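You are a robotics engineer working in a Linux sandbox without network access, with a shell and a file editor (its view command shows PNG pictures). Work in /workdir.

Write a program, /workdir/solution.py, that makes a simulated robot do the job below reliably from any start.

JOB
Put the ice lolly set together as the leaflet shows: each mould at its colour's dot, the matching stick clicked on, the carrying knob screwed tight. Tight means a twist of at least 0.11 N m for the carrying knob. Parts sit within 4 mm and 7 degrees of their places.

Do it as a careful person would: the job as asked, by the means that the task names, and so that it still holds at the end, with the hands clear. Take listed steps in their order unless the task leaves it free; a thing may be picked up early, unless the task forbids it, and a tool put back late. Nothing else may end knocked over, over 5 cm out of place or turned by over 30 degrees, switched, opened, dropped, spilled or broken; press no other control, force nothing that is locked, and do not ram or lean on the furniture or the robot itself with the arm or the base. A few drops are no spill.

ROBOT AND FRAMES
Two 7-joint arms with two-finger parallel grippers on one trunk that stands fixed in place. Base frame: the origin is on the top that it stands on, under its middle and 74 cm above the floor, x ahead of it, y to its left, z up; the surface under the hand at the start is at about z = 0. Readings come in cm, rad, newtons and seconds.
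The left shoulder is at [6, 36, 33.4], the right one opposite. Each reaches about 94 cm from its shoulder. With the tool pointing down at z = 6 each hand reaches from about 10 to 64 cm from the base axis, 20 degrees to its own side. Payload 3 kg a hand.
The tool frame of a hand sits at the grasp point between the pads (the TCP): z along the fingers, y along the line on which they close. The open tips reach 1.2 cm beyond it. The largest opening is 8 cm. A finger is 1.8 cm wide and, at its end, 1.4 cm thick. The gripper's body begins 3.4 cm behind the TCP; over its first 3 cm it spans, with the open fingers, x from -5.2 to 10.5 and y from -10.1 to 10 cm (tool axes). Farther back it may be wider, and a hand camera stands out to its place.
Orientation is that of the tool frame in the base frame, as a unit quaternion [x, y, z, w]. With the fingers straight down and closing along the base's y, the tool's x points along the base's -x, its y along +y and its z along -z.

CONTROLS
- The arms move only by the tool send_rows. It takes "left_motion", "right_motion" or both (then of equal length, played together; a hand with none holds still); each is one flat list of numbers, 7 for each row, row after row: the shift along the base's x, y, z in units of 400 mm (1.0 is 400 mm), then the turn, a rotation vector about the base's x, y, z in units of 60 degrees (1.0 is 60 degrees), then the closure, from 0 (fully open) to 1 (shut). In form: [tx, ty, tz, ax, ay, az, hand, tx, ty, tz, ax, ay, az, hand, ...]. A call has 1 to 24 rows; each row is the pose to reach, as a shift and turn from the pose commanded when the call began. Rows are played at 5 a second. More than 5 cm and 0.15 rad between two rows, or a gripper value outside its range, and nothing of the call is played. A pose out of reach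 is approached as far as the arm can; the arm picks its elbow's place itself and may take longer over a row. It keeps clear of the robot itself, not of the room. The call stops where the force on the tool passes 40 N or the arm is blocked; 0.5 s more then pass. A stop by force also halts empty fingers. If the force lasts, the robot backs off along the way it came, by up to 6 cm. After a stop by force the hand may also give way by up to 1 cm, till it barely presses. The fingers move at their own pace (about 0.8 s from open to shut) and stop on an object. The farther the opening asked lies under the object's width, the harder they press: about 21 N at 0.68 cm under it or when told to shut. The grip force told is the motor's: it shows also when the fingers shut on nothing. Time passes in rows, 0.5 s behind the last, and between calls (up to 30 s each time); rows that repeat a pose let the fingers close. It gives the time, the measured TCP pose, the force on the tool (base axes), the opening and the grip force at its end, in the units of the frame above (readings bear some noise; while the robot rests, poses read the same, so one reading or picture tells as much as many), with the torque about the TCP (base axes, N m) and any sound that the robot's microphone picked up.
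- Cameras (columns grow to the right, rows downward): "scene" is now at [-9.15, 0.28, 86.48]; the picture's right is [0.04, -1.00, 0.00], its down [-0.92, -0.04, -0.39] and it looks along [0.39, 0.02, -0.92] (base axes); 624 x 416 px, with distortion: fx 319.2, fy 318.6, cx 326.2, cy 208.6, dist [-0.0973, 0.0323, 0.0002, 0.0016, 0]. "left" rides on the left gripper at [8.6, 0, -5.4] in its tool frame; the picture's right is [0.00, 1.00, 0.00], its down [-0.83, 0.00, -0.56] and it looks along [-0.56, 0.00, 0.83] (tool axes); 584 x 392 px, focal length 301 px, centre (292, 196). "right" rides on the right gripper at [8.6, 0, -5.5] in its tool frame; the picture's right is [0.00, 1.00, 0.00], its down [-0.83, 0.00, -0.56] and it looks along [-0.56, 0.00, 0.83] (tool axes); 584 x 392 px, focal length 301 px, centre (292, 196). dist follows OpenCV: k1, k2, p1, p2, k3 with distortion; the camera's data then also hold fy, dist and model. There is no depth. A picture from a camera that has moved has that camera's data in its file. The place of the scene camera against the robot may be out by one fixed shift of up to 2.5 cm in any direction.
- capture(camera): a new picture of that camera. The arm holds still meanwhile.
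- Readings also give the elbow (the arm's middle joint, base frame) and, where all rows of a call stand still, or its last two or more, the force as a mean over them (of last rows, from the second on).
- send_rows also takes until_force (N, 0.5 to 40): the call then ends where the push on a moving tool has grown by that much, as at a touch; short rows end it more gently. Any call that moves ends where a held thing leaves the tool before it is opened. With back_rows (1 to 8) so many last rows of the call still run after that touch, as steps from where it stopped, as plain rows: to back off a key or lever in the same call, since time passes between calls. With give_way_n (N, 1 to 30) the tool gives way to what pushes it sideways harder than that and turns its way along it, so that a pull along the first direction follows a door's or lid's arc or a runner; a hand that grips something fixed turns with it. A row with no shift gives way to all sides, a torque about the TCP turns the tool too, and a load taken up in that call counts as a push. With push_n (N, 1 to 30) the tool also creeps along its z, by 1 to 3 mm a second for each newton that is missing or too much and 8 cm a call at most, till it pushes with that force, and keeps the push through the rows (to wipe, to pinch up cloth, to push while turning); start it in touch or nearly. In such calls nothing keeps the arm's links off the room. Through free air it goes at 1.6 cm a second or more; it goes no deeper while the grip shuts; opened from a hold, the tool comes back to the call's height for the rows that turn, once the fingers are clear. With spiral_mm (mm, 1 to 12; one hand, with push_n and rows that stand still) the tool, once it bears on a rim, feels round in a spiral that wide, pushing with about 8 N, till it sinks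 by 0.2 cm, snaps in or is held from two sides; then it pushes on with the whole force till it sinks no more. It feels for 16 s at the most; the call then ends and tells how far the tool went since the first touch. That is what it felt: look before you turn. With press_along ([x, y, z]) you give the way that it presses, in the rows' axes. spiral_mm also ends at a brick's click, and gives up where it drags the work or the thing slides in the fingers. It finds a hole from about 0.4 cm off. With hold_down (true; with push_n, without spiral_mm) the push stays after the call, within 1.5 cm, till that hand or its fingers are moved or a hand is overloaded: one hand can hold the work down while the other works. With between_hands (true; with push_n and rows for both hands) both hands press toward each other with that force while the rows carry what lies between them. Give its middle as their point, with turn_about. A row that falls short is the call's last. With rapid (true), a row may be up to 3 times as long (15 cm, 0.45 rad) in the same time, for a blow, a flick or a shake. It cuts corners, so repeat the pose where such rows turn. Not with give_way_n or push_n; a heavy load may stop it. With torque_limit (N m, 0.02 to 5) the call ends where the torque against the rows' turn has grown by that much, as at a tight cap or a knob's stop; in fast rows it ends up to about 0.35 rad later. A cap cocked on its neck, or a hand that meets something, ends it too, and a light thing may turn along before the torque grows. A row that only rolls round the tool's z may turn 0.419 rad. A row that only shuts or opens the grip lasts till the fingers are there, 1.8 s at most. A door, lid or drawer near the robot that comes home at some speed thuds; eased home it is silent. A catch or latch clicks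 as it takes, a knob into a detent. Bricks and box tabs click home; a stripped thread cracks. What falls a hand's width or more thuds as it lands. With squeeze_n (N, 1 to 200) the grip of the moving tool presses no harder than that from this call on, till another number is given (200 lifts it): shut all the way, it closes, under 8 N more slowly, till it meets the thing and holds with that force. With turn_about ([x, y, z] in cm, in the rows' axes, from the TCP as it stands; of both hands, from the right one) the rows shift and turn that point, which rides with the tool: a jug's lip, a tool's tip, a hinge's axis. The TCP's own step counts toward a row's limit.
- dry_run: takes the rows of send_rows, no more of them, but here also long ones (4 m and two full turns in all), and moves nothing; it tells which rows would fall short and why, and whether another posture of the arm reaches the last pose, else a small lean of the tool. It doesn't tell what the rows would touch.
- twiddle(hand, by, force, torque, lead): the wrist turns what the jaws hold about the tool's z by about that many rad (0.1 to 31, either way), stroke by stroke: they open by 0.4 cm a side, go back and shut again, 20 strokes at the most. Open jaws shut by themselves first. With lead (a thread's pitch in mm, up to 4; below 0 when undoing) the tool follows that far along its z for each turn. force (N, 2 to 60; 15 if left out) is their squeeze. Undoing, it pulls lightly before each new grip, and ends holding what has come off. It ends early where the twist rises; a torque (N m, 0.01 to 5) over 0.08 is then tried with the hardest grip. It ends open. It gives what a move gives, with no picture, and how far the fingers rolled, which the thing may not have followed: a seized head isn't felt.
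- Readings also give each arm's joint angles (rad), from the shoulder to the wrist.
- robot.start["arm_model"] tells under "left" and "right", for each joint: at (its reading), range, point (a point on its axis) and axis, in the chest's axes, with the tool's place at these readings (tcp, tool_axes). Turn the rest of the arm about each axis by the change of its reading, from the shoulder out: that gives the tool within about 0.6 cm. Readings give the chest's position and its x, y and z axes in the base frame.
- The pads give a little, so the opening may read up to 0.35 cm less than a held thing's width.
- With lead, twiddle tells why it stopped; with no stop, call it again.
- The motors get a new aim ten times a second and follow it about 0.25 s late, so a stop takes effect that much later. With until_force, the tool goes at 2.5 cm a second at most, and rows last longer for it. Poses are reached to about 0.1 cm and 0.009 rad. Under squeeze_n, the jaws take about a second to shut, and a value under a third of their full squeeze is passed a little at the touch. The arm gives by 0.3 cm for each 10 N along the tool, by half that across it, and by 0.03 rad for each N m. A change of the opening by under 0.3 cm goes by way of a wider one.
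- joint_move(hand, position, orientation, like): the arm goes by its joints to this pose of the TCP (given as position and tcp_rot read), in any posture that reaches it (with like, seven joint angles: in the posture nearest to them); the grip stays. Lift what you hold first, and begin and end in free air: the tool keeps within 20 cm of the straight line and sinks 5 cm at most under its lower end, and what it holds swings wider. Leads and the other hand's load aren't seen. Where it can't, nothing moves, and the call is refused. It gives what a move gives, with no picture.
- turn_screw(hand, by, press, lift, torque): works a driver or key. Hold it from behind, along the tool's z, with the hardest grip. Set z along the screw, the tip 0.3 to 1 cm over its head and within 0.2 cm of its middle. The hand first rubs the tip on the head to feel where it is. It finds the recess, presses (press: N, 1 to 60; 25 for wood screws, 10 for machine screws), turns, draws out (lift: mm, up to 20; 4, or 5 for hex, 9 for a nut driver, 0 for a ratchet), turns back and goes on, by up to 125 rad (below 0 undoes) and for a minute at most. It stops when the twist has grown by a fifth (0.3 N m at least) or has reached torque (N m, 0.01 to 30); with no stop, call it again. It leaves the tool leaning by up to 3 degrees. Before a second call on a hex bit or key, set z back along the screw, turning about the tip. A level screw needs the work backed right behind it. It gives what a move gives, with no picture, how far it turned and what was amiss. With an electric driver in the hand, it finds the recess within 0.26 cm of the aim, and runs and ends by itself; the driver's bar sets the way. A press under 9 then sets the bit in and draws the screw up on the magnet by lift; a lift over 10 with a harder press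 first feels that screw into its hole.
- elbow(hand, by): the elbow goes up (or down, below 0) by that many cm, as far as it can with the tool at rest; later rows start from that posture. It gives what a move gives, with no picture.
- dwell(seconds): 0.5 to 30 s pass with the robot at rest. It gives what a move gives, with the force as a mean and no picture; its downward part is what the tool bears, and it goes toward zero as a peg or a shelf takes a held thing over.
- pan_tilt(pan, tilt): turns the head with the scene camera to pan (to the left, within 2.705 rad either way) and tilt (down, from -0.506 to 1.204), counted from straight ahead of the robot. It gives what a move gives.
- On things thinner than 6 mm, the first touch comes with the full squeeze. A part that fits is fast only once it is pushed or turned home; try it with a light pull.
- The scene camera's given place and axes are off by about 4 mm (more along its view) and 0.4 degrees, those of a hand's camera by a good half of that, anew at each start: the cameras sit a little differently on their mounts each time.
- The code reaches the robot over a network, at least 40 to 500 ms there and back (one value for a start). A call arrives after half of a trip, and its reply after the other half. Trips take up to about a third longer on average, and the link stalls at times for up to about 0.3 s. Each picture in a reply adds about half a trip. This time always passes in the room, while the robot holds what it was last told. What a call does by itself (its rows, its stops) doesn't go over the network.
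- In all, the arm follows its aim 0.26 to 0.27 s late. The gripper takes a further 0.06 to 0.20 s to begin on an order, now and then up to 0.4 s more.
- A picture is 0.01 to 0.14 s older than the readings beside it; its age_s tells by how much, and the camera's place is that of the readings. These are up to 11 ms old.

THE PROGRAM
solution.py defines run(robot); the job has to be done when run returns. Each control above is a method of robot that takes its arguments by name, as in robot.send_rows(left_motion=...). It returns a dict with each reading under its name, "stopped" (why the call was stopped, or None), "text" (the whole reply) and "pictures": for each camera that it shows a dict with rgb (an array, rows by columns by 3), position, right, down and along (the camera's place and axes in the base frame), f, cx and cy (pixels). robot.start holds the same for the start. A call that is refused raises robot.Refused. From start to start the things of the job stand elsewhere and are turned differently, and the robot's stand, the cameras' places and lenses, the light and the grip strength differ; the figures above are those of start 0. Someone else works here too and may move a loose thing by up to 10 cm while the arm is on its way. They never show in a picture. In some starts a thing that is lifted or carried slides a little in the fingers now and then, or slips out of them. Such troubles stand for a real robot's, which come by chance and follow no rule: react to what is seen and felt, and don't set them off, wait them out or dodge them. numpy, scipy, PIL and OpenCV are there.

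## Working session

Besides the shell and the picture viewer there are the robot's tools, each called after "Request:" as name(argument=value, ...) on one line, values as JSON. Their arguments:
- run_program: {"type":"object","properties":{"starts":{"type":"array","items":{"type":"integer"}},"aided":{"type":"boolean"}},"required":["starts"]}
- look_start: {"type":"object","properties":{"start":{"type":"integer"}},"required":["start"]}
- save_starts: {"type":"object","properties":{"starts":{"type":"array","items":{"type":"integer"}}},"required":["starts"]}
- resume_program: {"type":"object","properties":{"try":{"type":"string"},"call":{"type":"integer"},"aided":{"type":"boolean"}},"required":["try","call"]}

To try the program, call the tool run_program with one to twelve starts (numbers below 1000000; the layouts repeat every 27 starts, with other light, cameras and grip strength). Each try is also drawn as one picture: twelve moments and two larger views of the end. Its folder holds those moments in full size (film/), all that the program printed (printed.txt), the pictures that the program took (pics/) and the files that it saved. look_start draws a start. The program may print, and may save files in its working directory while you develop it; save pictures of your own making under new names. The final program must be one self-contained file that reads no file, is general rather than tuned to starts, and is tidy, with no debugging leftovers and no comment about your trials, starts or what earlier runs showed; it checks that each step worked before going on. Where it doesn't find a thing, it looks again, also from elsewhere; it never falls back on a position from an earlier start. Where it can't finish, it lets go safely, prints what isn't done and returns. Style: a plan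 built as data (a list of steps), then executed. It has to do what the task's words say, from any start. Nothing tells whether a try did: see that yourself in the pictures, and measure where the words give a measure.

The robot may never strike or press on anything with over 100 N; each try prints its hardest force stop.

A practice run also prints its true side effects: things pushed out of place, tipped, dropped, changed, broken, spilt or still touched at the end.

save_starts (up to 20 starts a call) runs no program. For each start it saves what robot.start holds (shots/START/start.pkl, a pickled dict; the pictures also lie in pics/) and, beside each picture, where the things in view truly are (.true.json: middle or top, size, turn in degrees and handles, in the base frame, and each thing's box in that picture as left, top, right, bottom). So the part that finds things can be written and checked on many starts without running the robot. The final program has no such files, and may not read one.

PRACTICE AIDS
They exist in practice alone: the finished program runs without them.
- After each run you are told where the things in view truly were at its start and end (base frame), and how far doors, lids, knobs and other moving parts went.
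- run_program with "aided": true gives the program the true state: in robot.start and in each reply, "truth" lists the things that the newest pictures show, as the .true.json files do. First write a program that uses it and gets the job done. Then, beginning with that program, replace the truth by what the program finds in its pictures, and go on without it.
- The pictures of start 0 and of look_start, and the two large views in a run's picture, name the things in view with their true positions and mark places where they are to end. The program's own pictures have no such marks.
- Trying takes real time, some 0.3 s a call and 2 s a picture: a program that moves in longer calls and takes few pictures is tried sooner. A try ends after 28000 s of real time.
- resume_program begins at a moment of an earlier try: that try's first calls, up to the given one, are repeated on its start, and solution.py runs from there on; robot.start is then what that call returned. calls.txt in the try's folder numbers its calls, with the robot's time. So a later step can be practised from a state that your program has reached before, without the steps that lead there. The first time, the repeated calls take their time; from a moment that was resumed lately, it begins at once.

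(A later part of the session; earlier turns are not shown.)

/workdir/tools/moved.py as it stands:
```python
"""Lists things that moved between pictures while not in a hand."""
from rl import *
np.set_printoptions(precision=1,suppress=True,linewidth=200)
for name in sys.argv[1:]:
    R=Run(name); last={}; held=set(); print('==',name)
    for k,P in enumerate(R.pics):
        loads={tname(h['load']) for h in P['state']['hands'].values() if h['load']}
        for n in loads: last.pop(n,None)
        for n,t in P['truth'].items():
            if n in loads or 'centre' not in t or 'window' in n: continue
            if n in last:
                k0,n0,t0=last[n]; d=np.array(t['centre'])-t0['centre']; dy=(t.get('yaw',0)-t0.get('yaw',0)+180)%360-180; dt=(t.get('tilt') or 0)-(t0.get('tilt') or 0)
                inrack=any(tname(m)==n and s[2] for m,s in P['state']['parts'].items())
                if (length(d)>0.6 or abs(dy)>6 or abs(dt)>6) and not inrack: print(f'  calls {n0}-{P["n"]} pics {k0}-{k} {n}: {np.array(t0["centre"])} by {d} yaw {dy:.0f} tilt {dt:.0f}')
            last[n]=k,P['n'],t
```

Request:
run_program(starts=[1,11,13,17,19,20,22,8,26,9], aided=true)

```text
start 1: the program ran to its end; ended at 1186 s after 570 calls; force stops 0; side effects: none; picture: runs/025_start1/film.png
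truly, at the start (base frame, cm): lolly rack middle [18.6, 1.8, 3.2], turned 45.0 degrees; red lolly mould middle [34.8, 29.6, 4.5], turned -89.0 degrees; orange lolly mould middle [42.1, 37.6, 4.5], turned -89.0 degrees; yellow lolly mould middle [35.0, 21.8, 4.5], turned -89.0 degrees; green lolly mould middle [42.5, 22.0, 4.5], turned -89.0 degrees; blue lolly mould middle [34.6, 37.4, 4.5], turned -89.0 degrees; purple lolly mould middle [42.3, 29.8, 4.5], turned -89.0 degrees; red lolly stick middle [53.6, -31.6, 3.0], turned 31.0 degrees; orange lolly stick middle [17.8, -43.9, 3.0], turned 180.0 degrees; yellow lolly stick middle [63.6, -29.5, 3.0], turned 174.0 degrees; green lolly stick middle [30.5, -18.7, 5.9], turned -90.0 degrees; blue lolly stick middle [38.5, -18.7, 5.9], turned -90.0 degrees; purple lolly stick middle [30.5, -26.5, 5.9], turned -90.0 degrees; carrying knob middle [20.5, 25.3, 5.2], turned 97.0 degrees; lolly leaflet middle [60.8, 0.3, 13.3], turned -89.0 degrees; orange t-shirt middle [61.8, -40.3, 3.6]
truly, at the end (base frame, cm): lolly rack middle [18.9, 1.6, 3.2], turned 42.0 degrees; red lolly mould middle [11.2, -0.5, 4.5], turned 42.0 degrees; orange lolly mould middle [16.6, 4.3, 4.5], turned 42.0 degrees; yellow lolly mould middle [22.0, 9.0, 4.5], turned 41.0 degrees; green lolly mould middle [15.7, -5.8, 4.5], turned 42.0 degrees; blue lolly mould middle [21.1, -1.0, 4.5], turned -138.0 degrees; purple lolly mould middle [26.5, 3.9, 4.5], turned -138.0 degrees; red lolly stick middle [11.2, -0.5, 7.6], turned -138.0 degrees; orange lolly stick middle [16.7, 4.3, 7.7], turned -138.0 degrees; yellow lolly stick middle [22.0, 9.1, 7.6], turned -139.0 degrees; green lolly stick middle [15.7, -5.8, 7.7], turned -139.0 degrees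; blue lolly stick middle [21.2, -0.9, 7.6], turned -138.0 degrees; purple lolly stick middle [26.5, 3.9, 7.7], turned -138.0 degrees; carrying knob middle [18.9, 1.6, 10.3], turned -180.0 degrees
truly, parts that move: second window sash turns from 0 (shut) to 80 (open) degrees: 0 at the start, 0 to 0 on the way, 0 at the end
Trying to click the yellow stick on: it is not in the fingers as it should be.
The lolly set is put together.
calls 570 pics 110 cpu 190

start 11: the program ran to its end; ended at 1831 s after 781 calls; force stops 0; side effects: none; picture: runs/025_start11/film.png
truly, at the start (base frame, cm): lolly rack middle [17.1, 0.5, 3.2], turned -98.0 degrees; red lolly mould middle [34.7, 27.2, 4.5], turned -86.0 degrees; orange lolly mould middle [41.6, 35.5, 4.5], turned -86.0 degrees; yellow lolly mould middle [35.2, 19.4, 4.5], turned -86.0 degrees; green lolly mould middle [42.7, 19.9, 4.5], turned -86.0 degrees; blue lolly mould middle [34.1, 35.0, 4.5], turned -86.0 degrees; purple lolly mould middle [42.1, 27.7, 4.5], turned -86.0 degrees; red lolly stick middle [32.5, -44.1, 3.0], turned -172.0 degrees; orange lolly stick middle [28.6, -42.5, 2.2], turned -166.0 degrees; yellow lolly stick middle [49.0, -20.4, 1.9], turned 69.0 degrees; green lolly stick middle [24.0, -20.1, 1.9], turned -111.0 degrees; blue lolly stick middle [42.6, -16.8, 5.9], turned -87.0 degrees; purple lolly stick middle [35.1, -25.0, 5.9], turned -87.0 degrees; carrying knob middle [18.3, 26.2, 5.2], turned 54.0 degrees; lolly leaflet middle [60.8, 1.4, 13.3], turned -91.0 degrees; drying stand middle [39.1, -24.8, 3.4], turned -87.0 degrees
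truly, at the end (base frame, cm): lolly rack middle [17.5, 0.4, 3.2], turned -101.0 degrees; red lolly mould middle [22.2, 6.8, 4.5], turned 80.0 degrees; orange lolly mould middle [20.9, -0.3, 4.5], turned 79.0 degrees; yellow lolly mould middle [19.5, -7.3, 4.5], turned 79.0 degrees; green lolly mould middle [15.5, 8.2, 4.5], turned 79.0 degrees; blue lolly mould middle [14.2, 1.1, 4.5], turned -101.0 degrees; purple lolly mould middle [12.8, -6.0, 4.5], turned -101.0 degrees; red lolly stick middle [22.2, 6.8, 7.6], turned 80.0 degrees; orange lolly stick middle [20.9, -0.2, 7.7], turned 79.0 degrees; yellow lolly stick middle [19.5, -7.3, 7.6], turned -101.0 degrees; green lolly stick middle [15.6, 8.2, 7.6], turned 79.0 degrees; blue lolly stick middle [14.2, 1.0, 7.6], turned 79.0 degrees; purple lolly stick middle [12.8, -6.0, 7.6], turned 79.0 degrees; carrying knob middle [17.5, 0.4, 10.3], turned 106.0 degrees
truly, parts that move: second window sash turns from 0 (shut) to 80 (open) degrees: 0 at the start, 0 to 0 on the way, 0 at the end
Trying to click the orange stick on: no way for the right arm.
Trying to click the orange stick on: it did not come away.
The lolly set is put together.
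calls 781 pics 160 cpu 341

start 13: the program ran to its end; ended at 1225 s after 623 calls; force stops 0; side effects: none; picture: runs/025_start13/film.png
truly, at the start (base frame, cm): lolly rack middle [33.0, 3.5, 3.2], turned -163.0 degrees; red lolly mould middle [34.5, 28.5, 4.5], turned -90.0 degrees; orange lolly mould middle [37.2, 43.0, 4.0], turned 107.0 degrees; yellow lolly mould middle [34.5, 20.7, 4.5], turned -90.0 degrees; green lolly mould middle [42.0, 20.7, 4.5], turned -90.0 degrees; blue lolly mould middle [34.5, 36.3, 4.5], turned -90.0 degrees; purple lolly mould middle [42.0, 28.5, 4.5], turned -90.0 degrees; red lolly stick middle [32.9, -53.9, 1.9], turned -171.0 degrees; orange lolly stick middle [19.8, -33.6, 2.2], turned -32.0 degrees; yellow lolly stick middle [39.3, -21.7, 5.9], turned -92.0 degrees; green lolly stick middle [20.2, -21.1, 3.0], turned 80.0 degrees; blue lolly stick middle [39.6, -13.9, 5.9], turned -92.0 degrees; purple lolly stick middle [20.9, -26.4, 2.2], turned -96.0 degrees; carrying knob middle [27.0, 28.5, 5.7], turned 90.0 degrees; orange t-shirt middle [61.8, -40.3, 3.6]; green t-shirt middle [61.2, 41.7, 3.2]
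truly, at the end (base frame, cm): lolly rack middle [32.9, 3.5, 3.2], turned -156.0 degrees; red lolly mould middle [40.9, 3.2, 4.5], turned -156.0 degrees; orange lolly mould middle [34.3, 0.3, 4.5], turned 24.0 degrees; yellow lolly mould middle [27.7, -2.6, 4.5], turned -156.0 degrees; green lolly mould middle [38.2, 9.6, 4.5], turned -156.0 degrees; blue lolly mould middle [31.6, 6.6, 4.5], turned 24.0 degrees; purple lolly mould middle [24.9, 3.7, 4.5], turned 24.0 degrees; red lolly stick middle [40.8, 3.2, 7.6], turned 24.0 degrees; orange lolly stick middle [34.3, 0.3, 7.6], turned 24.0 degrees; yellow lolly stick middle [27.8, -2.5, 7.6], turned -156.0 degrees; green lolly stick middle [38.1, 9.5, 7.6], turned -156.0 degrees; blue lolly stick middle [31.6, 6.6, 7.6], turned 23.0 degrees; purple lolly stick middle [25.0, 3.7, 7.7], turned 24.0 degrees; carrying knob middle [32.9, 3.5, 10.3], turned 7.0 degrees
truly, parts that move: second window sash turns from 0 (shut) to 80 (open) degrees: 0 at the start, 0 to 0 on the way, 0 at the end
Trying to click the orange stick on: it did not come away.
The lolly set is put together.
calls 623 pics 129 cpu 224

start 17: the program ran to its end; ended at 1140 s after 542 calls; force stops 0; side effects: none; picture: runs/025_start17/film.png
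truly, at the start (base frame, cm): lolly rack middle [26.9, -6.4, 3.2], turned -5.0 degrees; red lolly mould middle [29.5, 23.5, 4.5], turned -90.0 degrees; orange lolly mould middle [40.4, 38.0, 4.0], turned -1.0 degrees; yellow lolly mould middle [29.5, 15.7, 4.5], turned -90.0 degrees; green lolly mould middle [37.0, 15.7, 4.5], turned -90.0 degrees; blue lolly mould middle [29.5, 31.3, 4.5], turned -90.0 degrees; purple lolly mould middle [37.0, 23.5, 4.5], turned -90.0 degrees; red lolly stick middle [38.0, -63.5, 3.8], turned 100.0 degrees; orange lolly stick middle [25.5, -61.4, 3.0], turned -81.0 degrees; yellow lolly stick middle [33.7, -33.9, 5.9], turned -91.0 degrees; green lolly stick middle [25.8, -26.0, 5.9], turned -91.0 degrees; blue lolly stick middle [39.5, -36.8, 1.9], turned 81.0 degrees; purple lolly stick middle [25.7, -33.8, 5.9], turned -91.0 degrees; carrying knob middle [14.9, 18.9, 5.2], turned 142.0 degrees; drying stand middle [29.7, -33.9, 3.4], turned -91.0 degrees; orange t-shirt middle [56.8, -45.3, 3.6]
truly, at the end (base frame, cm): lolly rack middle [27.4, -6.5, 3.2], turned -21.0 degrees; red lolly mould middle [21.9, -0.7, 4.5], turned -21.0 degrees; orange lolly mould middle [28.6, -3.3, 4.5], turned -21.0 degrees; yellow lolly mould middle [35.4, -6.0, 4.5], turned -21.0 degrees; green lolly mould middle [19.4, -7.1, 4.5], turned -21.0 degrees; blue lolly mould middle [26.2, -9.7, 4.5], turned -21.0 degrees; purple lolly mould middle [32.9, -12.2, 4.5], turned 159.0 degrees; red lolly stick middle [22.0, -0.7, 7.6], turned -21.0 degrees; orange lolly stick middle [28.5, -3.3, 7.6], turned 159.0 degrees; yellow lolly stick middle [35.3, -5.9, 7.6], turned -21.0 degrees; green lolly stick middle [19.3, -7.1, 7.6], turned 158.0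 degrees; blue lolly stick middle [26.2, -9.7, 7.6], turned 159.0 degrees; purple lolly stick middle [32.9, -12.2, 7.6], turned 159.0 degrees; carrying knob middle [27.4, -6.5, 10.3], turned 158.0 degrees; second window handle middle [72.8, 35.7, 63.7], turned to 0.0 degrees (shut 0.0, open 90.0)
truly, parts that move: second window handle turns from 0 (shut) to 90 (open) degrees: 0 at the start, 0 to 0 on the way, 0 at the end; second window sash turns from 0 (shut) to 80 (open) degrees: 0 at the start, 0 to 0 on the way, 0 at the end
The lolly set is put together.
calls 542 pics 105 cpu 226

start 19: the program ran to its end; ended at 1366 s after 623 calls; force stops 0; side effects: none; picture: runs/025_start19/film.png
truly, at the start (base frame, cm): lolly rack middle [24.6, -0.7, 3.2], turned -167.0 degrees; red lolly mould middle [23.9, 28.9, 4.5], turned -92.0 degrees; orange lolly mould middle [31.7, 36.4, 4.5], turned -92.0 degrees; yellow lolly mould middle [23.6, 21.1, 4.5], turned -92.0 degrees; green lolly mould middle [38.4, 12.5, 4.0], turned -168.0 degrees; blue lolly mould middle [24.2, 36.7, 4.5], turned -92.0 degrees; purple lolly mould middle [31.4, 28.6, 4.5], turned -92.0 degrees; red lolly stick middle [35.2, -34.9, 5.9], turned -92.0 degrees; orange lolly stick middle [19.2, -34.1, 1.9], turned 150.0 degrees; yellow lolly stick middle [35.4, -27.1, 5.9], turned -92.0 degrees; green lolly stick middle [18.5, -22.2, 3.0], turned -72.0 degrees; blue lolly stick middle [35.7, -19.3, 5.9], turned -92.0 degrees; purple lolly stick middle [18.9, -27.9, 1.8], turned -169.0 degrees; carrying knob middle [16.4, 29.2, 5.7], turned 88.0 degrees; orange t-shirt middle [56.8, -40.3, 3.6]; lolly leaflet middle [54.3, 9.8, 13.3], turned -89.0 degrees
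truly, at the end (base frame, cm): lolly rack middle [25.0, -0.7, 3.2], turned -166.0 degrees; red lolly mould middle [32.9, -2.2, 4.5], turned 14.0 degrees; orange lolly mould middle [25.8, -3.9, 4.5], turned 14.0 degrees; yellow lolly mould middle [19.0, -5.8, 4.5], turned 14.0 degrees; green lolly mould middle [31.2, 4.4, 4.5], turned 14.0 degrees; blue lolly mould middle [24.1, 2.5, 4.5], turned 14.0 degrees; purple lolly mould middle [17.3, 0.9, 4.5], turned 14.0 degrees; red lolly stick middle [33.0, -2.2, 7.6], turned -166.0 degrees; orange lolly stick middle [25.9, -3.9, 7.6], turned 15.0 degrees; yellow lolly stick middle [18.9, -5.8, 7.6], turned 14.0 degrees; green lolly stick middle [31.2, 4.4, 7.6], turned 14.0 degrees; blue lolly stick middle [24.2, 2.6, 7.6], turned -166.0 degrees; purple lolly stick middle [17.3, 0.9, 7.7], turned 14.0 degrees; carrying knob middle [25.0, -0.7, 10.3], turned 105.0 degrees; second window sash middle [80.4, 13.3, 75.0], turned to 0.0 degrees (shut 0.0, open 80.0)
truly, parts that move: second window sash turns from 0 (shut) to 80 (open) degrees: 0 at the start, 0 to 0 on the way, 0 at the end
Trying to start the carrying knob on its stud: it is not in the fingers as it should be.
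Trying to start the carrying knob on its stud: the knob is not where it was.
The lolly set is put together.
calls 623 pics 131 cpu 247

start 20: the program ran to its end; ended at 1117 s after 572 calls; force stops 0; side effects: none; picture: runs/025_start20/film.png
truly, at the start (base frame, cm): lolly rack middle [24.8, 5.0, 3.2], turned 14.0 degrees; red lolly mould middle [29.5, 28.5, 4.5], turned -90.0 degrees; orange lolly mould middle [36.6, 42.9, 4.0], turned -102.0 degrees; yellow lolly mould middle [29.5, 20.7, 4.5], turned -90.0 degrees; green lolly mould middle [37.0, 20.7, 4.5], turned -90.0 degrees; blue lolly mould middle [29.5, 36.3, 4.5], turned -90.0 degrees; purple lolly mould middle [37.0, 28.5, 4.5], turned -90.0 degrees; red lolly stick middle [46.1, -39.0, 2.2], turned -84.0 degrees; orange lolly stick middle [27.9, -33.5, 5.9], turned -92.0 degrees; yellow lolly stick middle [42.1, -20.9, 1.9], turned 129.0 degrees; green lolly stick middle [28.3, -17.9, 5.9], turned -92.0 degrees; blue lolly stick middle [42.4, 11.0, 1.9], turned 171.0 degrees; purple lolly stick middle [28.1, -25.7, 5.9], turned -92.0 degrees; carrying knob middle [14.2, 24.9, 5.2], turned 107.0 degrees; lolly leaflet middle [54.8, 3.4, 13.3], turned -90.0 degrees; drying stand middle [32.1, -25.8, 3.4], turned -92.0 degrees
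truly, at the end (base frame, cm): lolly rack middle [24.6, 5.1, 3.2], turned 9.0 degrees; red lolly mould middle [16.9, 7.4, 4.5], turned -171.0 degrees; orange lolly mould middle [24.0, 8.5, 4.5], turned 9.0 degrees; yellow lolly mould middle [31.3, 9.7, 4.5], turned -171.0 degrees; green lolly mould middle [18.0, 0.6, 4.5], turned 9.0 degrees; blue lolly mould middle [25.1, 1.8, 4.5], turned -171.0 degrees; purple lolly mould middle [32.2, 2.8, 4.5], turned -171.0 degrees; red lolly stick middle [17.0, 7.4, 7.7], turned -172.0 degrees; orange lolly stick middle [24.0, 8.5, 7.7], turned -171.0 degrees; yellow lolly stick middle [31.2, 9.6, 7.6], turned -172.0 degrees; green lolly stick middle [18.0, 0.6, 7.6], turned -170.0 degrees; blue lolly stick middle [25.2, 1.8, 7.6], turned -172.0 degrees; purple lolly stick middle [32.2, 2.8, 7.6], turned 9.0 degrees; carrying knob middle [24.6, 5.1, 10.3], turned 38.0 degrees; second window sash middle [80.4, 13.3, 75.0], turned to 0.0 degrees (shut 0.0, open 80.0)
truly, parts that move: second window sash turns from 0 (shut) to 80 (open) degrees: 0 at the start, 0 to 0 on the way, 0 at the end; second window handle turns from 0 (shut) to 90 (open) degrees: 0 at the start, 0 to 0 on the way, 0 at the end
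Trying to click the blue stick on: there is no grip that an arm can reach.
The lolly set is put together.
calls 572 pics 111 cpu 196

start 22: the program ran to its end; ended at 1055 s after 536 calls; force stops 0; side effects: none; picture: runs/025_start22/film.png
truly, at the start (base frame, cm): lolly rack middle [21.4, -1.1, 3.2], turned 18.0 degrees; red lolly mould middle [25.9, 27.0, 4.5], turned -95.0 degrees; orange lolly mould middle [41.9, 41.6, 4.0], turned -170.0 degrees; yellow lolly mould middle [25.3, 19.2, 4.5], turned -95.0 degrees; green lolly mould middle [32.7, 18.6, 4.5], turned -95.0 degrees; blue lolly mould middle [25.8, 48.0, 4.0], turned -9.0 degrees; purple lolly mould middle [33.4, 26.4, 4.5], turned -95.0 degrees; red lolly stick middle [41.9, -53.7, 3.0], turned -86.0 degrees; yellow lolly stick middle [46.7, -30.6, 3.0], turned 132.0 degrees; green lolly stick middle [24.8, -18.7, 5.9], turned -93.0 degrees; blue lolly stick middle [32.7, -19.1, 5.9], turned -93.0 degrees; purple lolly stick middle [24.4, -26.5, 5.9], turned -93.0 degrees; carrying knob middle [18.4, 27.6, 5.7], turned 85.0 degrees; lolly leaflet middle [56.2, 4.3, 13.3], turned -89.0 degrees; orange t-shirt middle [56.8, -40.3, 3.6]; green t-shirt middle [56.1, 41.7, 3.2]
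truly, at the end (base frame, cm): lolly rack middle [21.4, -1.0, 3.2], turned 23.0 degrees; red lolly mould middle [13.5, -0.6, 4.5], turned -157.0 degrees; orange lolly mould middle [20.1, 2.1, 4.5], turned -157.0 degrees; yellow lolly mould middle [26.8, 5.0, 4.5], turned 24.0 degrees; green lolly mould middle [16.1, -7.0, 4.5], turned 23.0 degrees; blue lolly mould middle [22.7, -4.2, 4.5], turned 23.0 degrees; purple lolly mould middle [29.4, -1.3, 4.5], turned -157.0 degrees; red lolly stick middle [13.6, -0.6, 7.6], turned 23.0 degrees; orange lolly stick middle [20.2, 2.1, 7.7], turned -157.0 degrees; yellow lolly stick middle [26.8, 5.0, 7.6], turned 24.0 degrees; green lolly stick middle [16.2, -7.0, 7.6], turned -157.0 degrees; blue lolly stick middle [22.8, -4.2, 7.6], turned 23.0 degrees; purple lolly stick middle [29.4, -1.3, 7.6], turned -156.0 degrees; carrying knob middle [21.4, -1.0, 10.3], turned 134.0 degrees; second window sash middle [80.3, 13.4, 75.0], turned to 0.0 degrees (shut 0.0, open 80.0)
truly, parts that move: second window sash turns from 0 (shut) to 80 (open) degrees: 0 at the start, 0 to 0 on the way, 0 at the end
Trying to set the green mould at its dot: the fingers did not get all the way in.
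Trying to click the orange stick on: no way for the right arm.
Trying to click the orange stick on: no way for the right arm.
The lolly set is put together.
calls 536 pics 86 cpu 188

start 8: the program ran to its end; ended at 932 s after 462 calls; force stops 0; side effects: none; picture: runs/025_start8/film.png
truly, at the start (base frame, cm): lolly rack middle [30.2, -4.4, 3.2], turned -86.0 degrees; red lolly mould middle [34.5, 23.5, 4.5], turned -90.0 degrees; orange lolly mould middle [33.4, 43.5, 4.0], turned 26.0 degrees; yellow lolly mould middle [34.5, 15.7, 4.5], turned -90.0 degrees; green lolly mould middle [42.0, 15.7, 4.5], turned -90.0 degrees; blue lolly mould middle [34.5, 31.3, 4.5], turned -90.0 degrees; purple lolly mould middle [42.0, 23.5, 4.5], turned -90.0 degrees; orange lolly stick middle [23.0, -46.7, 1.9], turned -24.0 degrees; yellow lolly stick middle [38.5, -31.5, 5.9], turned -90.0 degrees; green lolly stick middle [30.5, -23.7, 5.9], turned -90.0 degrees; blue lolly stick middle [42.9, -12.9, 1.9], turned -63.0 degrees; purple lolly stick middle [30.5, -31.5, 5.9], turned -90.0 degrees; carrying knob middle [19.7, 28.9, 5.2], turned -100.0 degrees; lolly leaflet middle [61.0, -7.8, 13.3], turned -87.0 degrees; drying stand middle [34.5, -31.5, 3.4], turned -90.0 degrees; orange t-shirt middle [61.8, -45.3, 3.6]
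truly, at the end (base frame, cm): lolly rack middle [30.3, -4.4, 3.2], turned -94.0 degrees; red lolly mould middle [34.2, 2.6, 4.5], turned -93.0 degrees; orange lolly mould middle [33.8, -4.5, 4.5], turned -94.0 degrees; yellow lolly mould middle [33.3, -11.8, 4.5], turned -94.0 degrees; green lolly mould middle [27.4, 3.1, 4.5], turned -94.0 degrees; blue lolly mould middle [26.9, -4.2, 4.5], turned -94.0 degrees; purple lolly mould middle [26.5, -11.2, 4.5], turned -94.0 degrees; red lolly stick middle [34.2, 2.6, 7.6], turned 87.0 degrees; orange lolly stick middle [33.8, -4.4, 7.6], turned -94.0 degrees; yellow lolly stick middle [33.3, -11.9, 7.7], turned -94.0 degrees; green lolly stick middle [27.4, 3.0, 7.6], turned 86.0 degrees; blue lolly stick middle [26.9, -4.2, 7.6], turned -93.0 degrees; purple lolly stick middle [26.5, -11.3, 7.6], turned 86.0 degrees; carrying knob middle [30.3, -4.4, 10.3], turned -40.0 degrees
truly, parts that move: second window sash turns from 0 (shut) to 80 (open) degrees: 0 at the start, 0 to 0 on the way, 0 at the end
Trying to click the red stick on: no way for the right arm.
The lolly set is put together.
calls 462 pics 80 cpu 181

start 26: the program ran to its end; ended at 1033 s after 507 calls; force stops 0; side effects: none; picture: runs/025_start26/film.png
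truly, at the start (base frame, cm): lolly rack middle [26.9, -2.0, 3.2], turned -13.0 degrees; red lolly mould middle [29.3, 24.5, 4.5], turned -113.0 degrees; orange lolly mould middle [48.6, 44.0, 4.0], turned -95.0 degrees; yellow lolly mould middle [26.2, 17.3, 4.5], turned -113.0 degrees; green lolly mould middle [33.1, 14.3, 4.5], turned -113.0 degrees; blue lolly mould middle [33.7, 45.0, 4.0], turned 31.0 degrees; purple lolly mould middle [36.2, 21.5, 4.5], turned -113.0 degrees; red lolly stick middle [50.4, -30.8, 1.6], turned -149.0 degrees; orange lolly stick middle [30.2, -56.2, 3.0], turned -88.0 degrees; yellow lolly stick middle [44.8, -39.9, 3.0], turned 85.0 degrees; green lolly stick middle [28.1, -18.3, 5.9], turned -90.0 degrees; blue lolly stick middle [46.7, -1.8, 3.0], turned -94.0 degrees; purple lolly stick middle [28.1, -26.1, 5.9], turned -90.0 degrees; carrying knob middle [21.2, 36.9, 5.2], turned -136.0 degrees; orange t-shirt middle [61.8, -40.3, 3.6]; lolly leaflet middle [60.7, 0.1, 13.3], turned -91.0 degrees
truly, at the end (base frame, cm): lolly rack middle [27.1, -2.2, 3.2], turned -17.0 degrees; red lolly mould middle [21.3, 3.1, 4.5], turned -17.0 degrees; orange lolly mould middle [28.1, 1.0, 4.5], turned -17.0 degrees; yellow lolly mould middle [35.1, -1.0, 4.5], turned -17.0 degrees; green lolly mould middle [19.3, -3.4, 4.5], turned 163.0 degrees; blue lolly mould middle [26.2, -5.5, 4.5], turned 163.0 degrees; purple lolly mould middle [33.0, -7.6, 4.5], turned -17.0 degrees; red lolly stick middle [21.4, 3.1, 7.6], turned -17.0 degrees; orange lolly stick middle [28.1, 1.0, 7.6], turned 163.0 degrees; yellow lolly stick middle [35.2, -1.0, 7.6], turned -17.0 degrees; green lolly stick middle [19.3, -3.4, 7.7], turned 164.0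 degrees; blue lolly stick middle [26.2, -5.5, 7.6], turned 164.0 degrees; purple lolly stick middle [33.0, -7.6, 7.6], turned 164.0 degrees; carrying knob middle [27.1, -2.2, 10.3], turned -23.0 degrees
truly, parts that move: second window sash turns from 0 (shut) to 80 (open) degrees: 0 at the start, 0 to 0 on the way, 0 at the end
Trying to click the orange stick on: no way for the right arm.
The lolly set is put together.
calls 507 pics 84 cpu 149

start 9: the program ran to its end; ended at 1041 s after 483 calls; force stops 0; side effects: none; picture: runs/025_start9/film.png
truly, at the start (base frame, cm): lolly rack middle [22.7, 2.0, 3.2], turned -70.0 degrees; red lolly mould middle [31.5, 30.2, 4.5], turned -99.0 degrees; orange lolly mould middle [40.1, 36.8, 4.5], turned -99.0 degrees; yellow lolly mould middle [30.4, 22.5, 4.5], turned -99.0 degrees; green lolly mould middle [37.9, 6.6, 4.0], turned -42.0 degrees; blue lolly mould middle [32.7, 38.0, 4.5], turned -99.0 degrees; purple lolly mould middle [39.0, 29.1, 4.5], turned -99.0 degrees; red lolly stick middle [39.8, -52.4, 1.9], turned -80.0 degrees; orange lolly stick middle [33.5, -56.2, 1.9], turned 15.0 degrees; yellow lolly stick middle [38.5, -26.5, 5.9], turned -90.0 degrees; green lolly stick middle [7.9, -24.1, 3.0], turned 8.0 degrees; blue lolly stick middle [38.5, -18.7, 5.9], turned -90.0 degrees; purple lolly stick middle [30.5, -26.5, 5.9], turned -90.0 degrees; carrying knob middle [19.5, 37.1, 5.2], turned 173.0 degrees; orange t-shirt middle [61.8, -40.3, 3.6]; lolly leaflet middle [60.0, -5.5, 13.3], turned -96.0 degrees
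truly, at the end (base frame, cm): lolly rack middle [22.9, 2.1, 3.2], turned -69.0 degrees; red lolly mould middle [23.6, 10.0, 4.5], turned 111.0 degrees; orange lolly mould middle [26.2, 3.3, 4.5], turned 111.0 degrees; yellow lolly mould middle [28.7, -3.5, 4.5], turned -69.0 degrees; green lolly mould middle [17.1, 7.6, 4.5], turned 111.0 degrees; blue lolly mould middle [19.8, 0.8, 4.5], turned 111.0 degrees; purple lolly mould middle [22.3, -5.9, 4.5], turned 111.0 degrees; red lolly stick middle [23.6, 9.9, 7.7], turned -68.0 degrees; orange lolly stick middle [26.2, 3.3, 7.6], turned -69.0 degrees; yellow lolly stick middle [28.7, -3.5, 7.7], turned -69.0 degrees; green lolly stick middle [17.1, 7.7, 7.6], turned -69.0 degrees; blue lolly stick middle [19.9, 0.7, 7.7], turned 111.0 degrees; purple lolly stick middle [22.4, -6.0, 7.7], turned -69.0 degrees; carrying knob middle [22.9, 2.1, 10.3], turned -19.0 degrees
truly, parts that move: second window sash turns from 0 (shut) to 80 (open) degrees: 0 at the start, 0 to 0 on the way, 0 at the end
The lolly set is put together.
calls 483 pics 84 cpu 214
```

```bash
cd /workdir && cp -r src src_025 && for s in 1 11 13 19 20 22 8 26; do echo "== $s"; grep -n "PRINT\|clearing\|slide_stand\|put_down\|route\|REFUSED\|BUG" runs/025_start$s/dev.txt | cut -d: -f2- | cut -c1-170; done
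```

```text
== 1
[214 443s] route 2 (2.4s)
[218 452s] clearing yellow stick worth 8.2 by None [] (0.0s)
[229 486s] route 6 (6.9s)
[238 514s] put_down left [38.01 -4.02 10.86] (7.5s)
[238 514s] PRINT Trying to click the yellow stick on: it is not in the fingers as it should be.
[343 723s] route 3 (2.3s)
[448 926s] route 3 (2.0s)
[570 1186s] PRINT The lolly set is put together.
== 11
[183 409s] clearing yellow stick worth inf by [-7.99 -0.45  0.  ] ['green stick'] (11.7s)
[205 482s] put_down left [37.99  0.04  6.55] (0.8s)
[205 482s] clearing yellow stick worth inf by [-7.99 -0.45  0.  ] [] (6.7s)
[243 596s] slide_stand [-7.99 -0.45  0.  ] stand [ 31.24 -25.36  -0.  ] yaw 93 home [ 39.11 -24.76  -0.  ] (33.2s)
[296 708s] clearing orange stick worth 5.3 by None [] (4.1s)
[313 757s] put_down right [ 46.03 -48.05  11.06] (0.3s)
[320 770s] clearing orange stick worth 7.5 by None [] (4.4s)
[326 789s] REFUSED joint_move it found no way there; nothing moved right [-2.01  0.27  1.79  2.85  2.63 -0.25  1.57] from [array([ 0. , -0.6, -0. ,  1.9,  0. ,  1.6,  0. 
[326 789s] route 5 (4.0s)
[331 802s] REFUSED joint_move it found no way there; nothing moved right [-2.01  0.27  1.79  2.85  2.63 -0.25  1.57] from [array([ 0. , -0.6, -0. ,  1.9,  0. ,  1.6,  0. 
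[333 804s] REFUSED joint_move it found no way there; nothing moved right [-2.01  0.27  1.79  2.85  2.63 -0.25  1.57] from [array([ 0. , -0.6, -0. ,  1.9,  0. ,  1.6,  0. 
[335 806s] REFUSED joint_move it found no way there; nothing moved right [-2.01  0.27  1.79  2.85  2.63 -0.25  1.57] from [array([ 0. , -0.6, -0. ,  1.9,  0. ,  1.6,  0. 
[337 808s] REFUSED joint_move it found no way there; nothing moved right [-2.01  0.27  1.79  2.85  2.63 -0.25  1.57] from [array([ 0. , -0.6, -0. ,  1.9,  0. ,  1.6,  0. 
[339 810s] REFUSED joint_move it found no way there; nothing moved right [-2.01  0.27  1.79  2.85  2.63 -0.25  1.57] from [array([ 0. , -0.6, -0. ,  1.9,  0. ,  1.6,  0. 
[339 810s] PRINT Trying to click the orange stick on: no way for the right arm.
[339 810s] clearing orange stick worth 9.6 by None [] (4.9s)
[344 827s] REFUSED joint_move it found no way there; nothing moved right [-2.01  0.26  1.78  2.85  2.67 -0.25 -1.62] from [array([ 0. , -0.6, -0. ,  1.9,  0. ,  1.6,  0. 
[344 827s] route 4 (4.0s)
[348 838s] REFUSED joint_move it found no way there; nothing moved right [-2.01  0.26  1.78  2.85  2.67 -0.25 -1.62] from [array([ 0. , -0.6, -0. ,  1.9,  0. ,  1.6,  0. 
[348 838s] route 3 (2.4s)
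[351 843s] REFUSED joint_move it found no way there; nothing moved right [-2.01  0.26  1.78  2.85  2.67 -0.25 -1.62] from [array([ 0. , -0.6, -0. ,  1.9,  0. ,  1.6,  0. 
[354 846s] REFUSED joint_move it found no way there; nothing moved right [-2.01  0.26  1.78  2.85  2.67 -0.25 -1.62] from [array([ 0. , -0.6, -0. ,  1.9,  0. ,  1.6,  0. 
[357 850s] REFUSED joint_move it found no way there; nothing moved right [-2.01  0.26  1.78  2.85  2.67 -0.25 -1.62] from [array([ 0. , -0.6, -0. ,  1.9,  0. ,  1.6,  0. 
[366 866s] PRINT Trying to click the orange stick on: it did not come away.
[400 950s] clearing orange stick worth 13.7 by [3.99 0.21 0.  ] [] (5.1s)
[438 1055s] slide_stand [3.99 0.21 0.  ] stand [ 35.1 -25.3  -0. ] yaw 93 home [ 39.11 -24.76  -0.  ] (22.8s)
[442 1064s] clearing orange stick worth 9.9 by [-0.6  10.98  0.  ] ['green stick'] (4.1s)
[461 1116s] put_down left [38.07  0.02  7.34] (0.5s)
[461 1116s] clearing orange stick worth 9.9 by [-0.43  7.99  0.  ] [] (4.0s)
[498 1220s] slide_stand [-0.43  7.99  0.  ] stand [ 34.79 -19.26  -0.  ] yaw 93 home [ 39.11 -24.76  -0.  ] (26.5s)
[553 1328s] REFUSED joint_move it found no way there; nothing moved left [ 1.24 -0.56 -0.15  2.67 -0.13  0.74 -1.87] from [array([ 1.61, -0.1 , -0.61,  2.64, -0.13, -0.18
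[769 1798s] slide_stand [ 4.32 -5.49 -0.  ] stand [ 39.14 -24.64  -0.  ] yaw 93 home [ 39.11 -24.76  -0.  ] (11.4s)
[781 1831s] PRINT The lolly set is put together.
== 13
[188 355s] clearing orange stick worth inf by [ 4.   -0.13 -0.  ] [] (1.6s)
[227 459s] slide_stand [ 4.   -0.13 -0.  ] stand [ 39.22 -21.75   0.  ] yaw 88 home [ 35.23 -21.58   0.  ] (32.0s)
[243 488s] PRINT Trying to click the orange stick on: it did not come away.
[277 567s] clearing orange stick worth 5.7 by None [] (2.0s)
[290 594s] route 4 (3.5s)
[333 679s] REFUSED joint_move it found no way there; nothing moved right [ 0.06 -0.27 -0.12  2.75  1.09  0.85  0.48] from [array([-0. , -0.6,  0. ,  1.9,  0. ,  1.6,  0. 
[362 733s] clearing purple stick worth 4.6 by None [] (1.2s)
[384 778s] put_down left [42.16 51.96  9.66] (0.5s)
[611 1199s] slide_stand [-3.99  0.2   0.  ] stand [ 35.22 -21.7    0.  ] yaw 88 home [ 35.23 -21.58   0.  ] (11.8s)
[623 1225s] PRINT The lolly set is put together.
== 19
[184 392s] clearing orange stick worth inf by [10.99 -0.35 -0.  ] [] (15.4s)
[221 514s] slide_stand [10.99 -0.35 -0.  ] stand [ 42.3  -27.32   0.  ] yaw 88 home [ 31.4 -27.   -0. ] (38.0s)
[226 525s] clearing orange stick worth 8.9 by None [] (0.0s)
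[228 537s] route 2 (2.0s)
[293 672s] clearing purple stick worth 7.2 by None [] (0.0s)
[315 726s] put_down left [37.96 51.93 10.06] (0.5s)
[433 973s] put_down right [ 41.95 -48.    14.87] (0.6s)
[433 973s] PRINT Trying to start the carrying knob on its stud: it is not in the fingers as it should be.
[437 978s] PRINT Trying to start the carrying knob on its stud: the knob is not where it was.
[474 1048s] clearing knob worth 7.1 by None [] (11.1s)
[611 1339s] slide_stand [-10.93   0.32  -0.  ] stand [ 31.48 -27.07  -0.  ] yaw 88 home [ 31.4 -27.   -0. ] (10.4s)
[623 1366s] PRINT The lolly set is put together.
== 20
[161 297s] route 2 (4.9s)
[177 329s] clearing yellow stick worth inf by [-8.    0.22  0.  ] [] (9.7s)
[180 359s] route 2 (2.1s)
[215 448s] slide_stand [-8.    0.22  0.  ] stand [ 24.57 -25.7    0.  ] yaw 89 home [ 32.11 -25.81   0.  ] (36.0s)
[346 683s] clearing blue stick worth inf by None [] (0.0s)
[346 683s] PRINT Trying to click the blue stick on: there is no grip that an arm can reach.
[356 705s] clearing blue stick worth 11.1 by None [] (0.0s)
[382 756s] REFUSED joint_move it found no way there; nothing moved left [ 1.23 -0.01 -0.14  2.48  0.48  0.15 -0.28] from [array([ 0.89, -0.41, -0.13,  2.61,  1.04,  0.56,
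[561 1095s] slide_stand [ 7.54 -0.11 -0.  ] stand [ 31.41 -25.08  -0.  ] yaw 92 home [ 32.11 -25.81   0.  ] (10.6s)
[572 1117s] PRINT The lolly set is put together.
== 22
[77 161s] route 2 (2.1s)
[153 299s] PRINT Trying to set the green mould at its dot: the fingers did not get all the way in.
[168 324s] REFUSED joint_move it found no way there; nothing moved left [-1.01  0.58  2.4   2.28 -0.13  1.23  1.82] from [array([-0.28, -0.03,  1.41,  2.37,  0.03,  1.33,
[224 436s] route 2 (2.2s)
[229 447s] route 2 (2.1s)
[245 477s] REFUSED joint_move it found no way there; nothing moved right [ 0.87  0.14 -1.01  2.8   1.66  0.27 -0.14] from [array([ 0. , -0.6,  0. ,  1.9,  0. ,  1.6,  0. 
[245 477s] route 4 (18.7s)
[248 498s] REFUSED joint_move it found no way there; nothing moved right [ 0.55 -0.25 -0.71  2.76  0.83  0.66  0.61] from [array([ 0. , -0.6, -0. ,  1.9,  0. ,  1.6,  0. 
[248 498s] route 4 (7.9s)
[250 508s] REFUSED joint_move it found no way there; nothing moved right [ 1.16 -0.22 -0.35  2.65  1.69  0.07  0.37] from [array([ 0. , -0.6,  0. ,  1.9,  0. ,  1.6,  0. 
[252 510s] REFUSED joint_move it found no way there; nothing moved right [ 0.33 -0.69  0.06  2.68  1.3   0.76  0.05] from [array([ 0. , -0.6,  0. ,  1.9,  0. ,  1.6,  0. 
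[254 514s] REFUSED joint_move it found no way there; nothing moved right [ 0.   -0.6   0.    1.9   1.5   0.63  0.06] from [array([ 0. , -0.6, -0. ,  1.9,  0. ,  1.6,  0. 
[254 514s] route 3 (2.8s)
[256 518s] REFUSED joint_move it found no way there; nothing moved right [-0.37 -0.36  0.35  2.52  1.09  1.6   0.79] from [array([ 0. , -0.6, -0. ,  1.9,  0. ,  1.6,  0. 
[256 518s] PRINT Trying to click the orange stick on: no way for the right arm.
[257 518s] REFUSED joint_move it found no way there; nothing moved right [ 0.31 -0.06 -0.11  2.7  -0.01  0.5  -2.93] from [array([ 0. , -0.6, -0. ,  1.9,  0. ,  1.6,  0. 
[259 521s] REFUSED joint_move it found no way there; nothing moved right [ 0.33 -0.78  0.3   2.73  0.83  0.21 -1.94] from [array([ 0. , -0.6,  0. ,  1.9,  0. ,  1.6,  0. 
[259 521s] route 5 (3.6s)
[261 526s] REFUSED joint_move it found no way there; nothing moved right [ 0.28 -0.08 -0.15  2.78  1.41 -0.17 -1.93] from [array([ 0. , -0.6, -0. ,  1.9,  0. ,  1.6,  0. 
[261 526s] route 3 (3.9s)
[262 526s] REFUSED joint_move it found no way there; nothing moved right [-0.28 -0.89  0.58  2.47  2.12  0.43 -0.32] from [array([ 0. , -0.6, -0. ,  1.9,  0. ,  1.6,  0. 
[263 526s] REFUSED joint_move it found no way there; nothing moved right [-0.08 -0.55  0.37  2.66  0.19  0.09 -1.33] from [array([ 0. , -0.6, -0. ,  1.9,  0. ,  1.6,  0. 
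[265 534s] REFUSED joint_move it found no way there; nothing moved right [-0.26 -0.43  0.58  2.53  1.61 -0.11 -1.62] from [array([ 0. , -0.6, -0. ,  1.9,  0. ,  1.6,  0. 
[265 534s] PRINT Trying to click the orange stick on: no way for the right arm.
[266 534s] REFUSED joint_move it found no way there; nothing moved right [ 0.14 -0.51  0.06  2.71  0.95  0.24 -0.85] from [array([ 0. , -0.6, -0. ,  1.9,  0. ,  1.6,  0. 
[266 534s] route 4 (7.3s)
[274 556s] REFUSED joint_move it found no way there; nothing moved right [ 1.01 -0.05  0.04  2.59  0.01  0.02 -3.1 ] from [array([ 0. , -0.6,  0. ,  1.9,  0. ,  1.6,  0. 
[301 609s] route 3 (4.4s)
[401 789s] REFUSED joint_move it found no way there; nothing moved left [-0.97  0.6   2.37  2.16 -0.4   1.45 -1.28] from [array([-0.13,  0.18,  0.14,  2.57,  1.19,  1.85,
[404 795s] REFUSED joint_move it found no way there; nothing moved left [-0.96  0.57  2.23  2.41 -0.48  1.15 -1.26] from [array([-0.68,  0.03,  1.51,  2.35,  0.06,  1.69,
[536 1055s] PRINT The lolly set is put together.
== 8
[191 366s] clearing orange stick worth 7.8 by None [] (5.4s)
[204 396s] route 4 (2.4s)
[233 453s] route 3 (6.8s)
[246 480s] REFUSED joint_move it found no way there; nothing moved right [ 1.39  0.43 -1.45  2.76 -1.39  0.53  0.09] from [array([ 0. , -0.6, -0. ,  1.9,  0. ,  1.6,  0. 
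[246 480s] route 3 (18.6s)
[248 502s] REFUSED joint_move it found no way there; nothing moved right [ 1.25 -0.16 -1.16  2.4  -0.84  1.36 -0.8 ] from [array([ 0. , -0.6, -0. ,  1.9,  0. ,  1.6, -0. 
[248 502s] route 3 (4.4s)
[249 502s] REFUSED joint_move it found no way there; nothing moved right [ 1.42  0.49 -1.53  2.44  0.32  1.45 -1.82] from [array([ 0. , -0.6, -0. ,  1.9,  0. ,  1.6, -0. 
[249 502s] route 3 (2.2s)
[251 510s] REFUSED joint_move it found no way there; nothing moved right [ 0.86  0.09 -1.12  2.6  -0.59  0.6  -1.38] from [array([ 0. , -0.6, -0. ,  1.9,  0. ,  1.6, -0. 
[252 510s] REFUSED joint_move it found no way there; nothing moved right [ 0.88 -0.01 -1.07  2.35 -1.75 -0.32 -0.53] from [array([ 0. , -0.6, -0. ,  1.9,  0. ,  1.6, -0. 
[254 514s] REFUSED joint_move it found no way there; nothing moved right [ 1.36 -0.5  -1.    2.17 -0.94  1.59 -1.19] from [array([ 0. , -0.6, -0. ,  1.9,  0. ,  1.6, -0. 
[254 514s] PRINT Trying to click the red stick on: no way for the right arm.
[254 514s] route 3 (7.0s)
[256 525s] REFUSED joint_move it found no way there; nothing moved right [ 1.69  0.44 -0.84  1.57 -1.22  0.43 -0.13] from [array([ 0. , -0.6, -0. ,  1.9,  0. ,  1.6, -0. 
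[256 525s] route 4 (12.5s)
[258 541s] REFUSED joint_move it found no way there; nothing moved right [ 0.54  0.39  0.54  1.86 -0.59 -0.05 -0.47] from [array([ 0. , -0.6, -0. ,  1.9,  0. ,  1.6,  0. 
[258 541s] route 3 (2.6s)
[462 932s] PRINT The lolly set is put together.
== 26
[69 152s] REFUSED joint_move it found no way there; nothing moved left [-1.    0.2   1.56  2.38 -0.12  1.23 -0.4 ] from [array([-0.98, -0.38,  0.77,  2.5 ,  0.33,  0.95, 
[69 152s] route 4 (2.2s)
[71 158s] REFUSED joint_move it found no way there; nothing moved left [-0.82  0.1   1.57  2.26 -0.18  1.57 -1.37] from [array([-0.58, -0.56,  0.8 ,  2.25,  0.18,  1.62, 
[73 161s] REFUSED joint_move it found no way there; nothing moved left [-0.75  0.15  1.53  2.28 -0.4   1.52 -1.81] from [array([-0.54, -0.5 ,  0.94,  2.06, -0.08,  1.81, 
[75 164s] REFUSED joint_move it found no way there; nothing moved left [-0.85  0.76  1.85  2.59 -0.9   1.04 -1.69] from [array([-0.69, -0.1 ,  1.31,  1.54, -0.27,  2.15, 
[244 506s] REFUSED joint_move it found no way there; nothing moved right [ 1.27 -0.05 -0.15  2.54  0.55  0.13 -3.05] from [array([ 0.01, -0.6 , -0.  ,  1.9 ,  0.  ,  1.59
[246 508s] REFUSED joint_move it found no way there; nothing moved right [ 0.92 -0.2  -0.22  2.75  0.17  0.07 -1.81] from [array([ 0.01, -0.6 , -0.  ,  1.9 ,  0.  ,  1.59
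[248 510s] REFUSED joint_move it found no way there; nothing moved right [ 1.27 -0.05 -0.15  2.54  0.55  0.13 -3.05] from [array([ 0.01, -0.6 , -0.  ,  1.9 ,  0.  ,  1.59
[249 510s] REFUSED joint_move it found no way there; nothing moved right [ 0.38 -0.51  0.33  2.56  0.64  0.34 -2.14] from [array([ 0.01, -0.6 , -0.  ,  1.9 ,  0.  ,  1.59
[251 514s] REFUSED joint_move it found no way there; nothing moved right [ 0.64 -0.32 -0.08  2.22  1.31 -0.15 -2.84] from [array([ 0.01, -0.6 , -0.  ,  1.9 ,  0.  ,  1.59
[252 514s] REFUSED joint_move it found no way there; nothing moved right [-0.12 -0.42  0.43  2.02  0.77  0.27 -2.17] from [array([ 0.01, -0.6 , -0.  ,  1.9 ,  0.  ,  1.59
[252 514s] PRINT Trying to click the orange stick on: no way for the right arm.
[253 514s] REFUSED joint_move it found no way there; nothing moved right [-0.14 -0.38 -0.01  2.28  1.03  0.12 -1.98] from [array([ 0.01, -0.6 , -0.  ,  1.9 ,  0.  ,  1.59
[253 514s] route 6 (2.2s)
[256 521s] REFUSED joint_move it found no way there; nothing moved right [-0.41 -0.1   0.57  1.2   0.46  0.2  -0.86] from [array([ 0.  , -0.6 , -0.  ,  1.91,  0.  ,  1.59
[257 521s] REFUSED joint_move it found no way there; nothing moved right [ 0.1  -0.83  0.23  1.87  0.78  1.12 -1.97] from [array([ 0.  , -0.6 , -0.  ,  1.91,  0.  ,  1.59
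[257 521s] route 3 (8.8s)
[289 594s] clearing red stick worth 7.1 by None [] (2.2s)
[507 1033s] PRINT The lolly set is put together.
```

```bash
cd /workdir && ./py tools/moved.py 025_start1 025_start11 025_start13 025_start17 025_start19 025_start20 025_start22 025_start8 025_start26 025_start9 2>&1 | cut -c1-200 | head -80
```

```text
== 025_start1
== 025_start11
  calls 194-216 pics 40-41 green lolly stick: [ 24.  -20.1   1.9] by [12.7 17.7  0. ] yaw 81 tilt 0
  calls 194-216 pics 40-41 blue lolly stick: [ 42.6 -16.8   5.9] by [-7.8 -0.6  0. ] yaw 0 tilt 0
  calls 194-216 pics 40-41 purple lolly stick: [ 35.1 -25.    5.9] by [-7.9 -0.6  0. ] yaw 0 tilt 0
  calls 194-225 pics 40-45 drying stand: [ 39.1 -24.8   3.4] by [-7.9 -0.6  0. ] yaw 0 tilt 0
  calls 303-316 pics 65-66 red lolly stick: [ 32.5 -44.1   3. ] by [12.6 -5.4  0. ] yaw 53 tilt 0
  calls 303-316 pics 65-66 orange lolly stick: [ 28.6 -42.5   2.2] by [-0.2  1.8  0. ] yaw 11 tilt 0
  calls 360-370 pics 68-69 orange lolly stick: [ 28.4 -40.7   2.2] by [-0.4  0.   0. ] yaw -9 tilt 0
  calls 400-412 pics 82-83 blue lolly stick: [ 34.8 -17.4   5.9] by [3.9 0.  0. ] yaw 0 tilt 0
  calls 400-412 pics 82-83 purple lolly stick: [ 27.2 -25.6   5.9] by [3.9 0.  0. ] yaw 0 tilt 0
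  calls 400-421 pics 82-87 drying stand: [ 31.2 -25.4   3.4] by [3.9 0.  0. ] yaw 0 tilt 0
  calls 451-472 pics 99-100 green lolly stick: [36.7 -2.4  1.9] by [3.5 2.4 0. ] yaw 120 tilt 0
  calls 451-472 pics 99-100 blue lolly stick: [ 38.7 -17.4   5.9] by [-0.4  6.2  0. ] yaw 0 tilt 0
  calls 451-472 pics 99-100 purple lolly stick: [ 31.1 -25.6   5.9] by [-0.3  6.2  0. ] yaw 0 tilt 0
  calls 451-481 pics 99-104 drying stand: [ 35.1 -25.4   3.4] by [-0.3  6.1  0. ] yaw 0 tilt 0
  calls 671-752 pics 143-148 drying stand: [ 34.8 -19.3   3.4] by [ 4.3 -5.4  0. ] yaw 0 tilt 0
== 025_start13
  calls 188-201 pics 40-41 blue lolly stick: [ 39.6 -13.9   5.9] by [ 3.9 -0.2  0. ] yaw 0 tilt 0
  calls 188-210 pics 40-45 drying stand: [ 35.3 -21.6   3.4] by [ 4.  -0.2  0. ] yaw 0 tilt 0
  calls 236-247 pics 55-56 orange lolly stick: [ 19.8 -33.6   2.2] by [ 0.6 -0.2  0. ] yaw 8 tilt 0
  calls 373-387 pics 88-89 green lolly stick: [ 20.2 -21.1   3. ] by [23.4 75.5  0. ] yaw 160 tilt 0
  calls 516-585 pics 112-113 lolly rack: [33.   3.4  3.2] by [-0.1  0.1  0. ] yaw 7 tilt 0
  calls 516-594 pics 112-117 drying stand: [ 39.3 -21.8   3.4] by [-4.   0.1  0. ] yaw 0 tilt 0
== 025_start17
  calls 305-318 pics 60-61 green lolly stick: [ 25.8 -26.    5.9] by [-4.   0.2  0. ] yaw 0 tilt 0
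  calls 305-329 pics 60-66 drying stand: [ 29.7 -33.8   3.4] by [-4.   0.1  0. ] yaw 0 tilt 0
  calls 415-430 pics 86-87 lolly rack: [26.9 -6.4  3.2] by [0. 0. 0.] yaw -9 tilt 0
  calls 434-504 pics 88-89 lolly rack: [26.9 -6.4  3.2] by [ 0.5 -0.1  0. ] yaw -7 tilt 0
  calls 434-515 pics 88-94 drying stand: [ 25.7 -33.7   3.4] by [ 3.7 -0.1  0. ] yaw 0 tilt 0
== 025_start19
  calls 76-83 pics 20-21 blue lolly mould: [24.2 36.7  4.5] by [-1.2 -0.2  0. ] yaw 5 tilt 0
  calls 76-83 pics 20-21 purple lolly mould: [31.4 28.6  4.5] by [-0.4  0.6  0. ] yaw 5 tilt 0
  calls 76-83 pics 20-21 carrying knob: [16.4 29.2  5.7] by [-0.4 -0.9  0. ] yaw 6 tilt 0
  calls 117-124 pics 28-29 carrying knob: [16.  28.3  5.7] by [-1.3  0.7  0. ] yaw -9 tilt 7
  calls 117-124 pics 28-29 mould block: [23.5 28.8  1.1] by [-1.7 -0.2  0. ] yaw -10 tilt 0
  calls 184-195 pics 40-41 red lolly stick: [ 35.2 -34.9   5.9] by [10.8 -0.4  0. ] yaw 0 tilt 0
  calls 184-195 pics 40-41 blue lolly stick: [ 35.7 -19.3   5.9] by [10.8 -0.4  0. ] yaw 0 tilt 0
  calls 184-204 pics 40-45 drying stand: [ 31.4 -27.    3.4] by [10.9 -0.3  0. ] yaw 0 tilt 0
  calls 232-239 pics 55-56 purple lolly stick: [ 18.9 -27.9   1.8] by [ 0.5 -0.8  0.1] yaw 23 tilt 36
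  calls 304-318 pics 68-69 green lolly stick: [ 18.5 -22.2   3. ] by [19.9 73.4  0. ] yaw 10 tilt 0
  calls 513-594 pics 113-119 drying stand: [ 42.3 -27.3   3.4] by [-10.8   0.2   0. ] yaw 0 tilt 0
== 025_start20
  calls 177-190 pics 37-38 orange lolly stick: [ 27.9 -33.5   5.9] by [-7.6  0.1  0. ] yaw 1 tilt 0
  calls 177-190 pics 37-38 green lolly stick: [ 28.3 -17.9   5.9] by [-7.7  0.1  0. ] yaw 1 tilt 0
  calls 177-190 pics 37-38 purple lolly stick: [ 28.1 -25.7   5.9] by [-7.6  0.1  0. ] yaw 1 tilt 0
  calls 177-199 pics 37-42 drying stand: [ 32.1 -25.8   3.4] by [-7.6  0.1  0. ] yaw 1 tilt 0
  calls 325-332 pics 71-72 green lolly stick: [ 20.7 -17.8   5.9] by [-0.9  0.5  0. ] yaw 2 tilt 0
  calls 325-332 pics 71-72 drying stand: [ 24.5 -25.7   3.4] by [-0.5  0.8  0. ] yaw 3 tilt 0
  calls 418-545 pics 89-99 drying stand: [ 24.  -24.9   3.4] by [ 7.4 -0.2  0. ] yaw 0 tilt 0
== 025_start22
  calls 80-87 pics 20-21 green lolly mould: [32.7 18.6  4.5] by [-1.4 -0.8  0. ] yaw -6 tilt 0
  calls 80-87 pics 20-21 purple lolly mould: [33.4 26.4  4.5] by [-0.6 -0.9  0. ] yaw -5 tilt 0
  calls 80-87 pics 20-21 carrying knob: [18.4 27.6  5.7] by [-0.4  0.7  0. ] yaw -6 tilt 0
== 025_start8
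== 025_start26
== 025_start9
```

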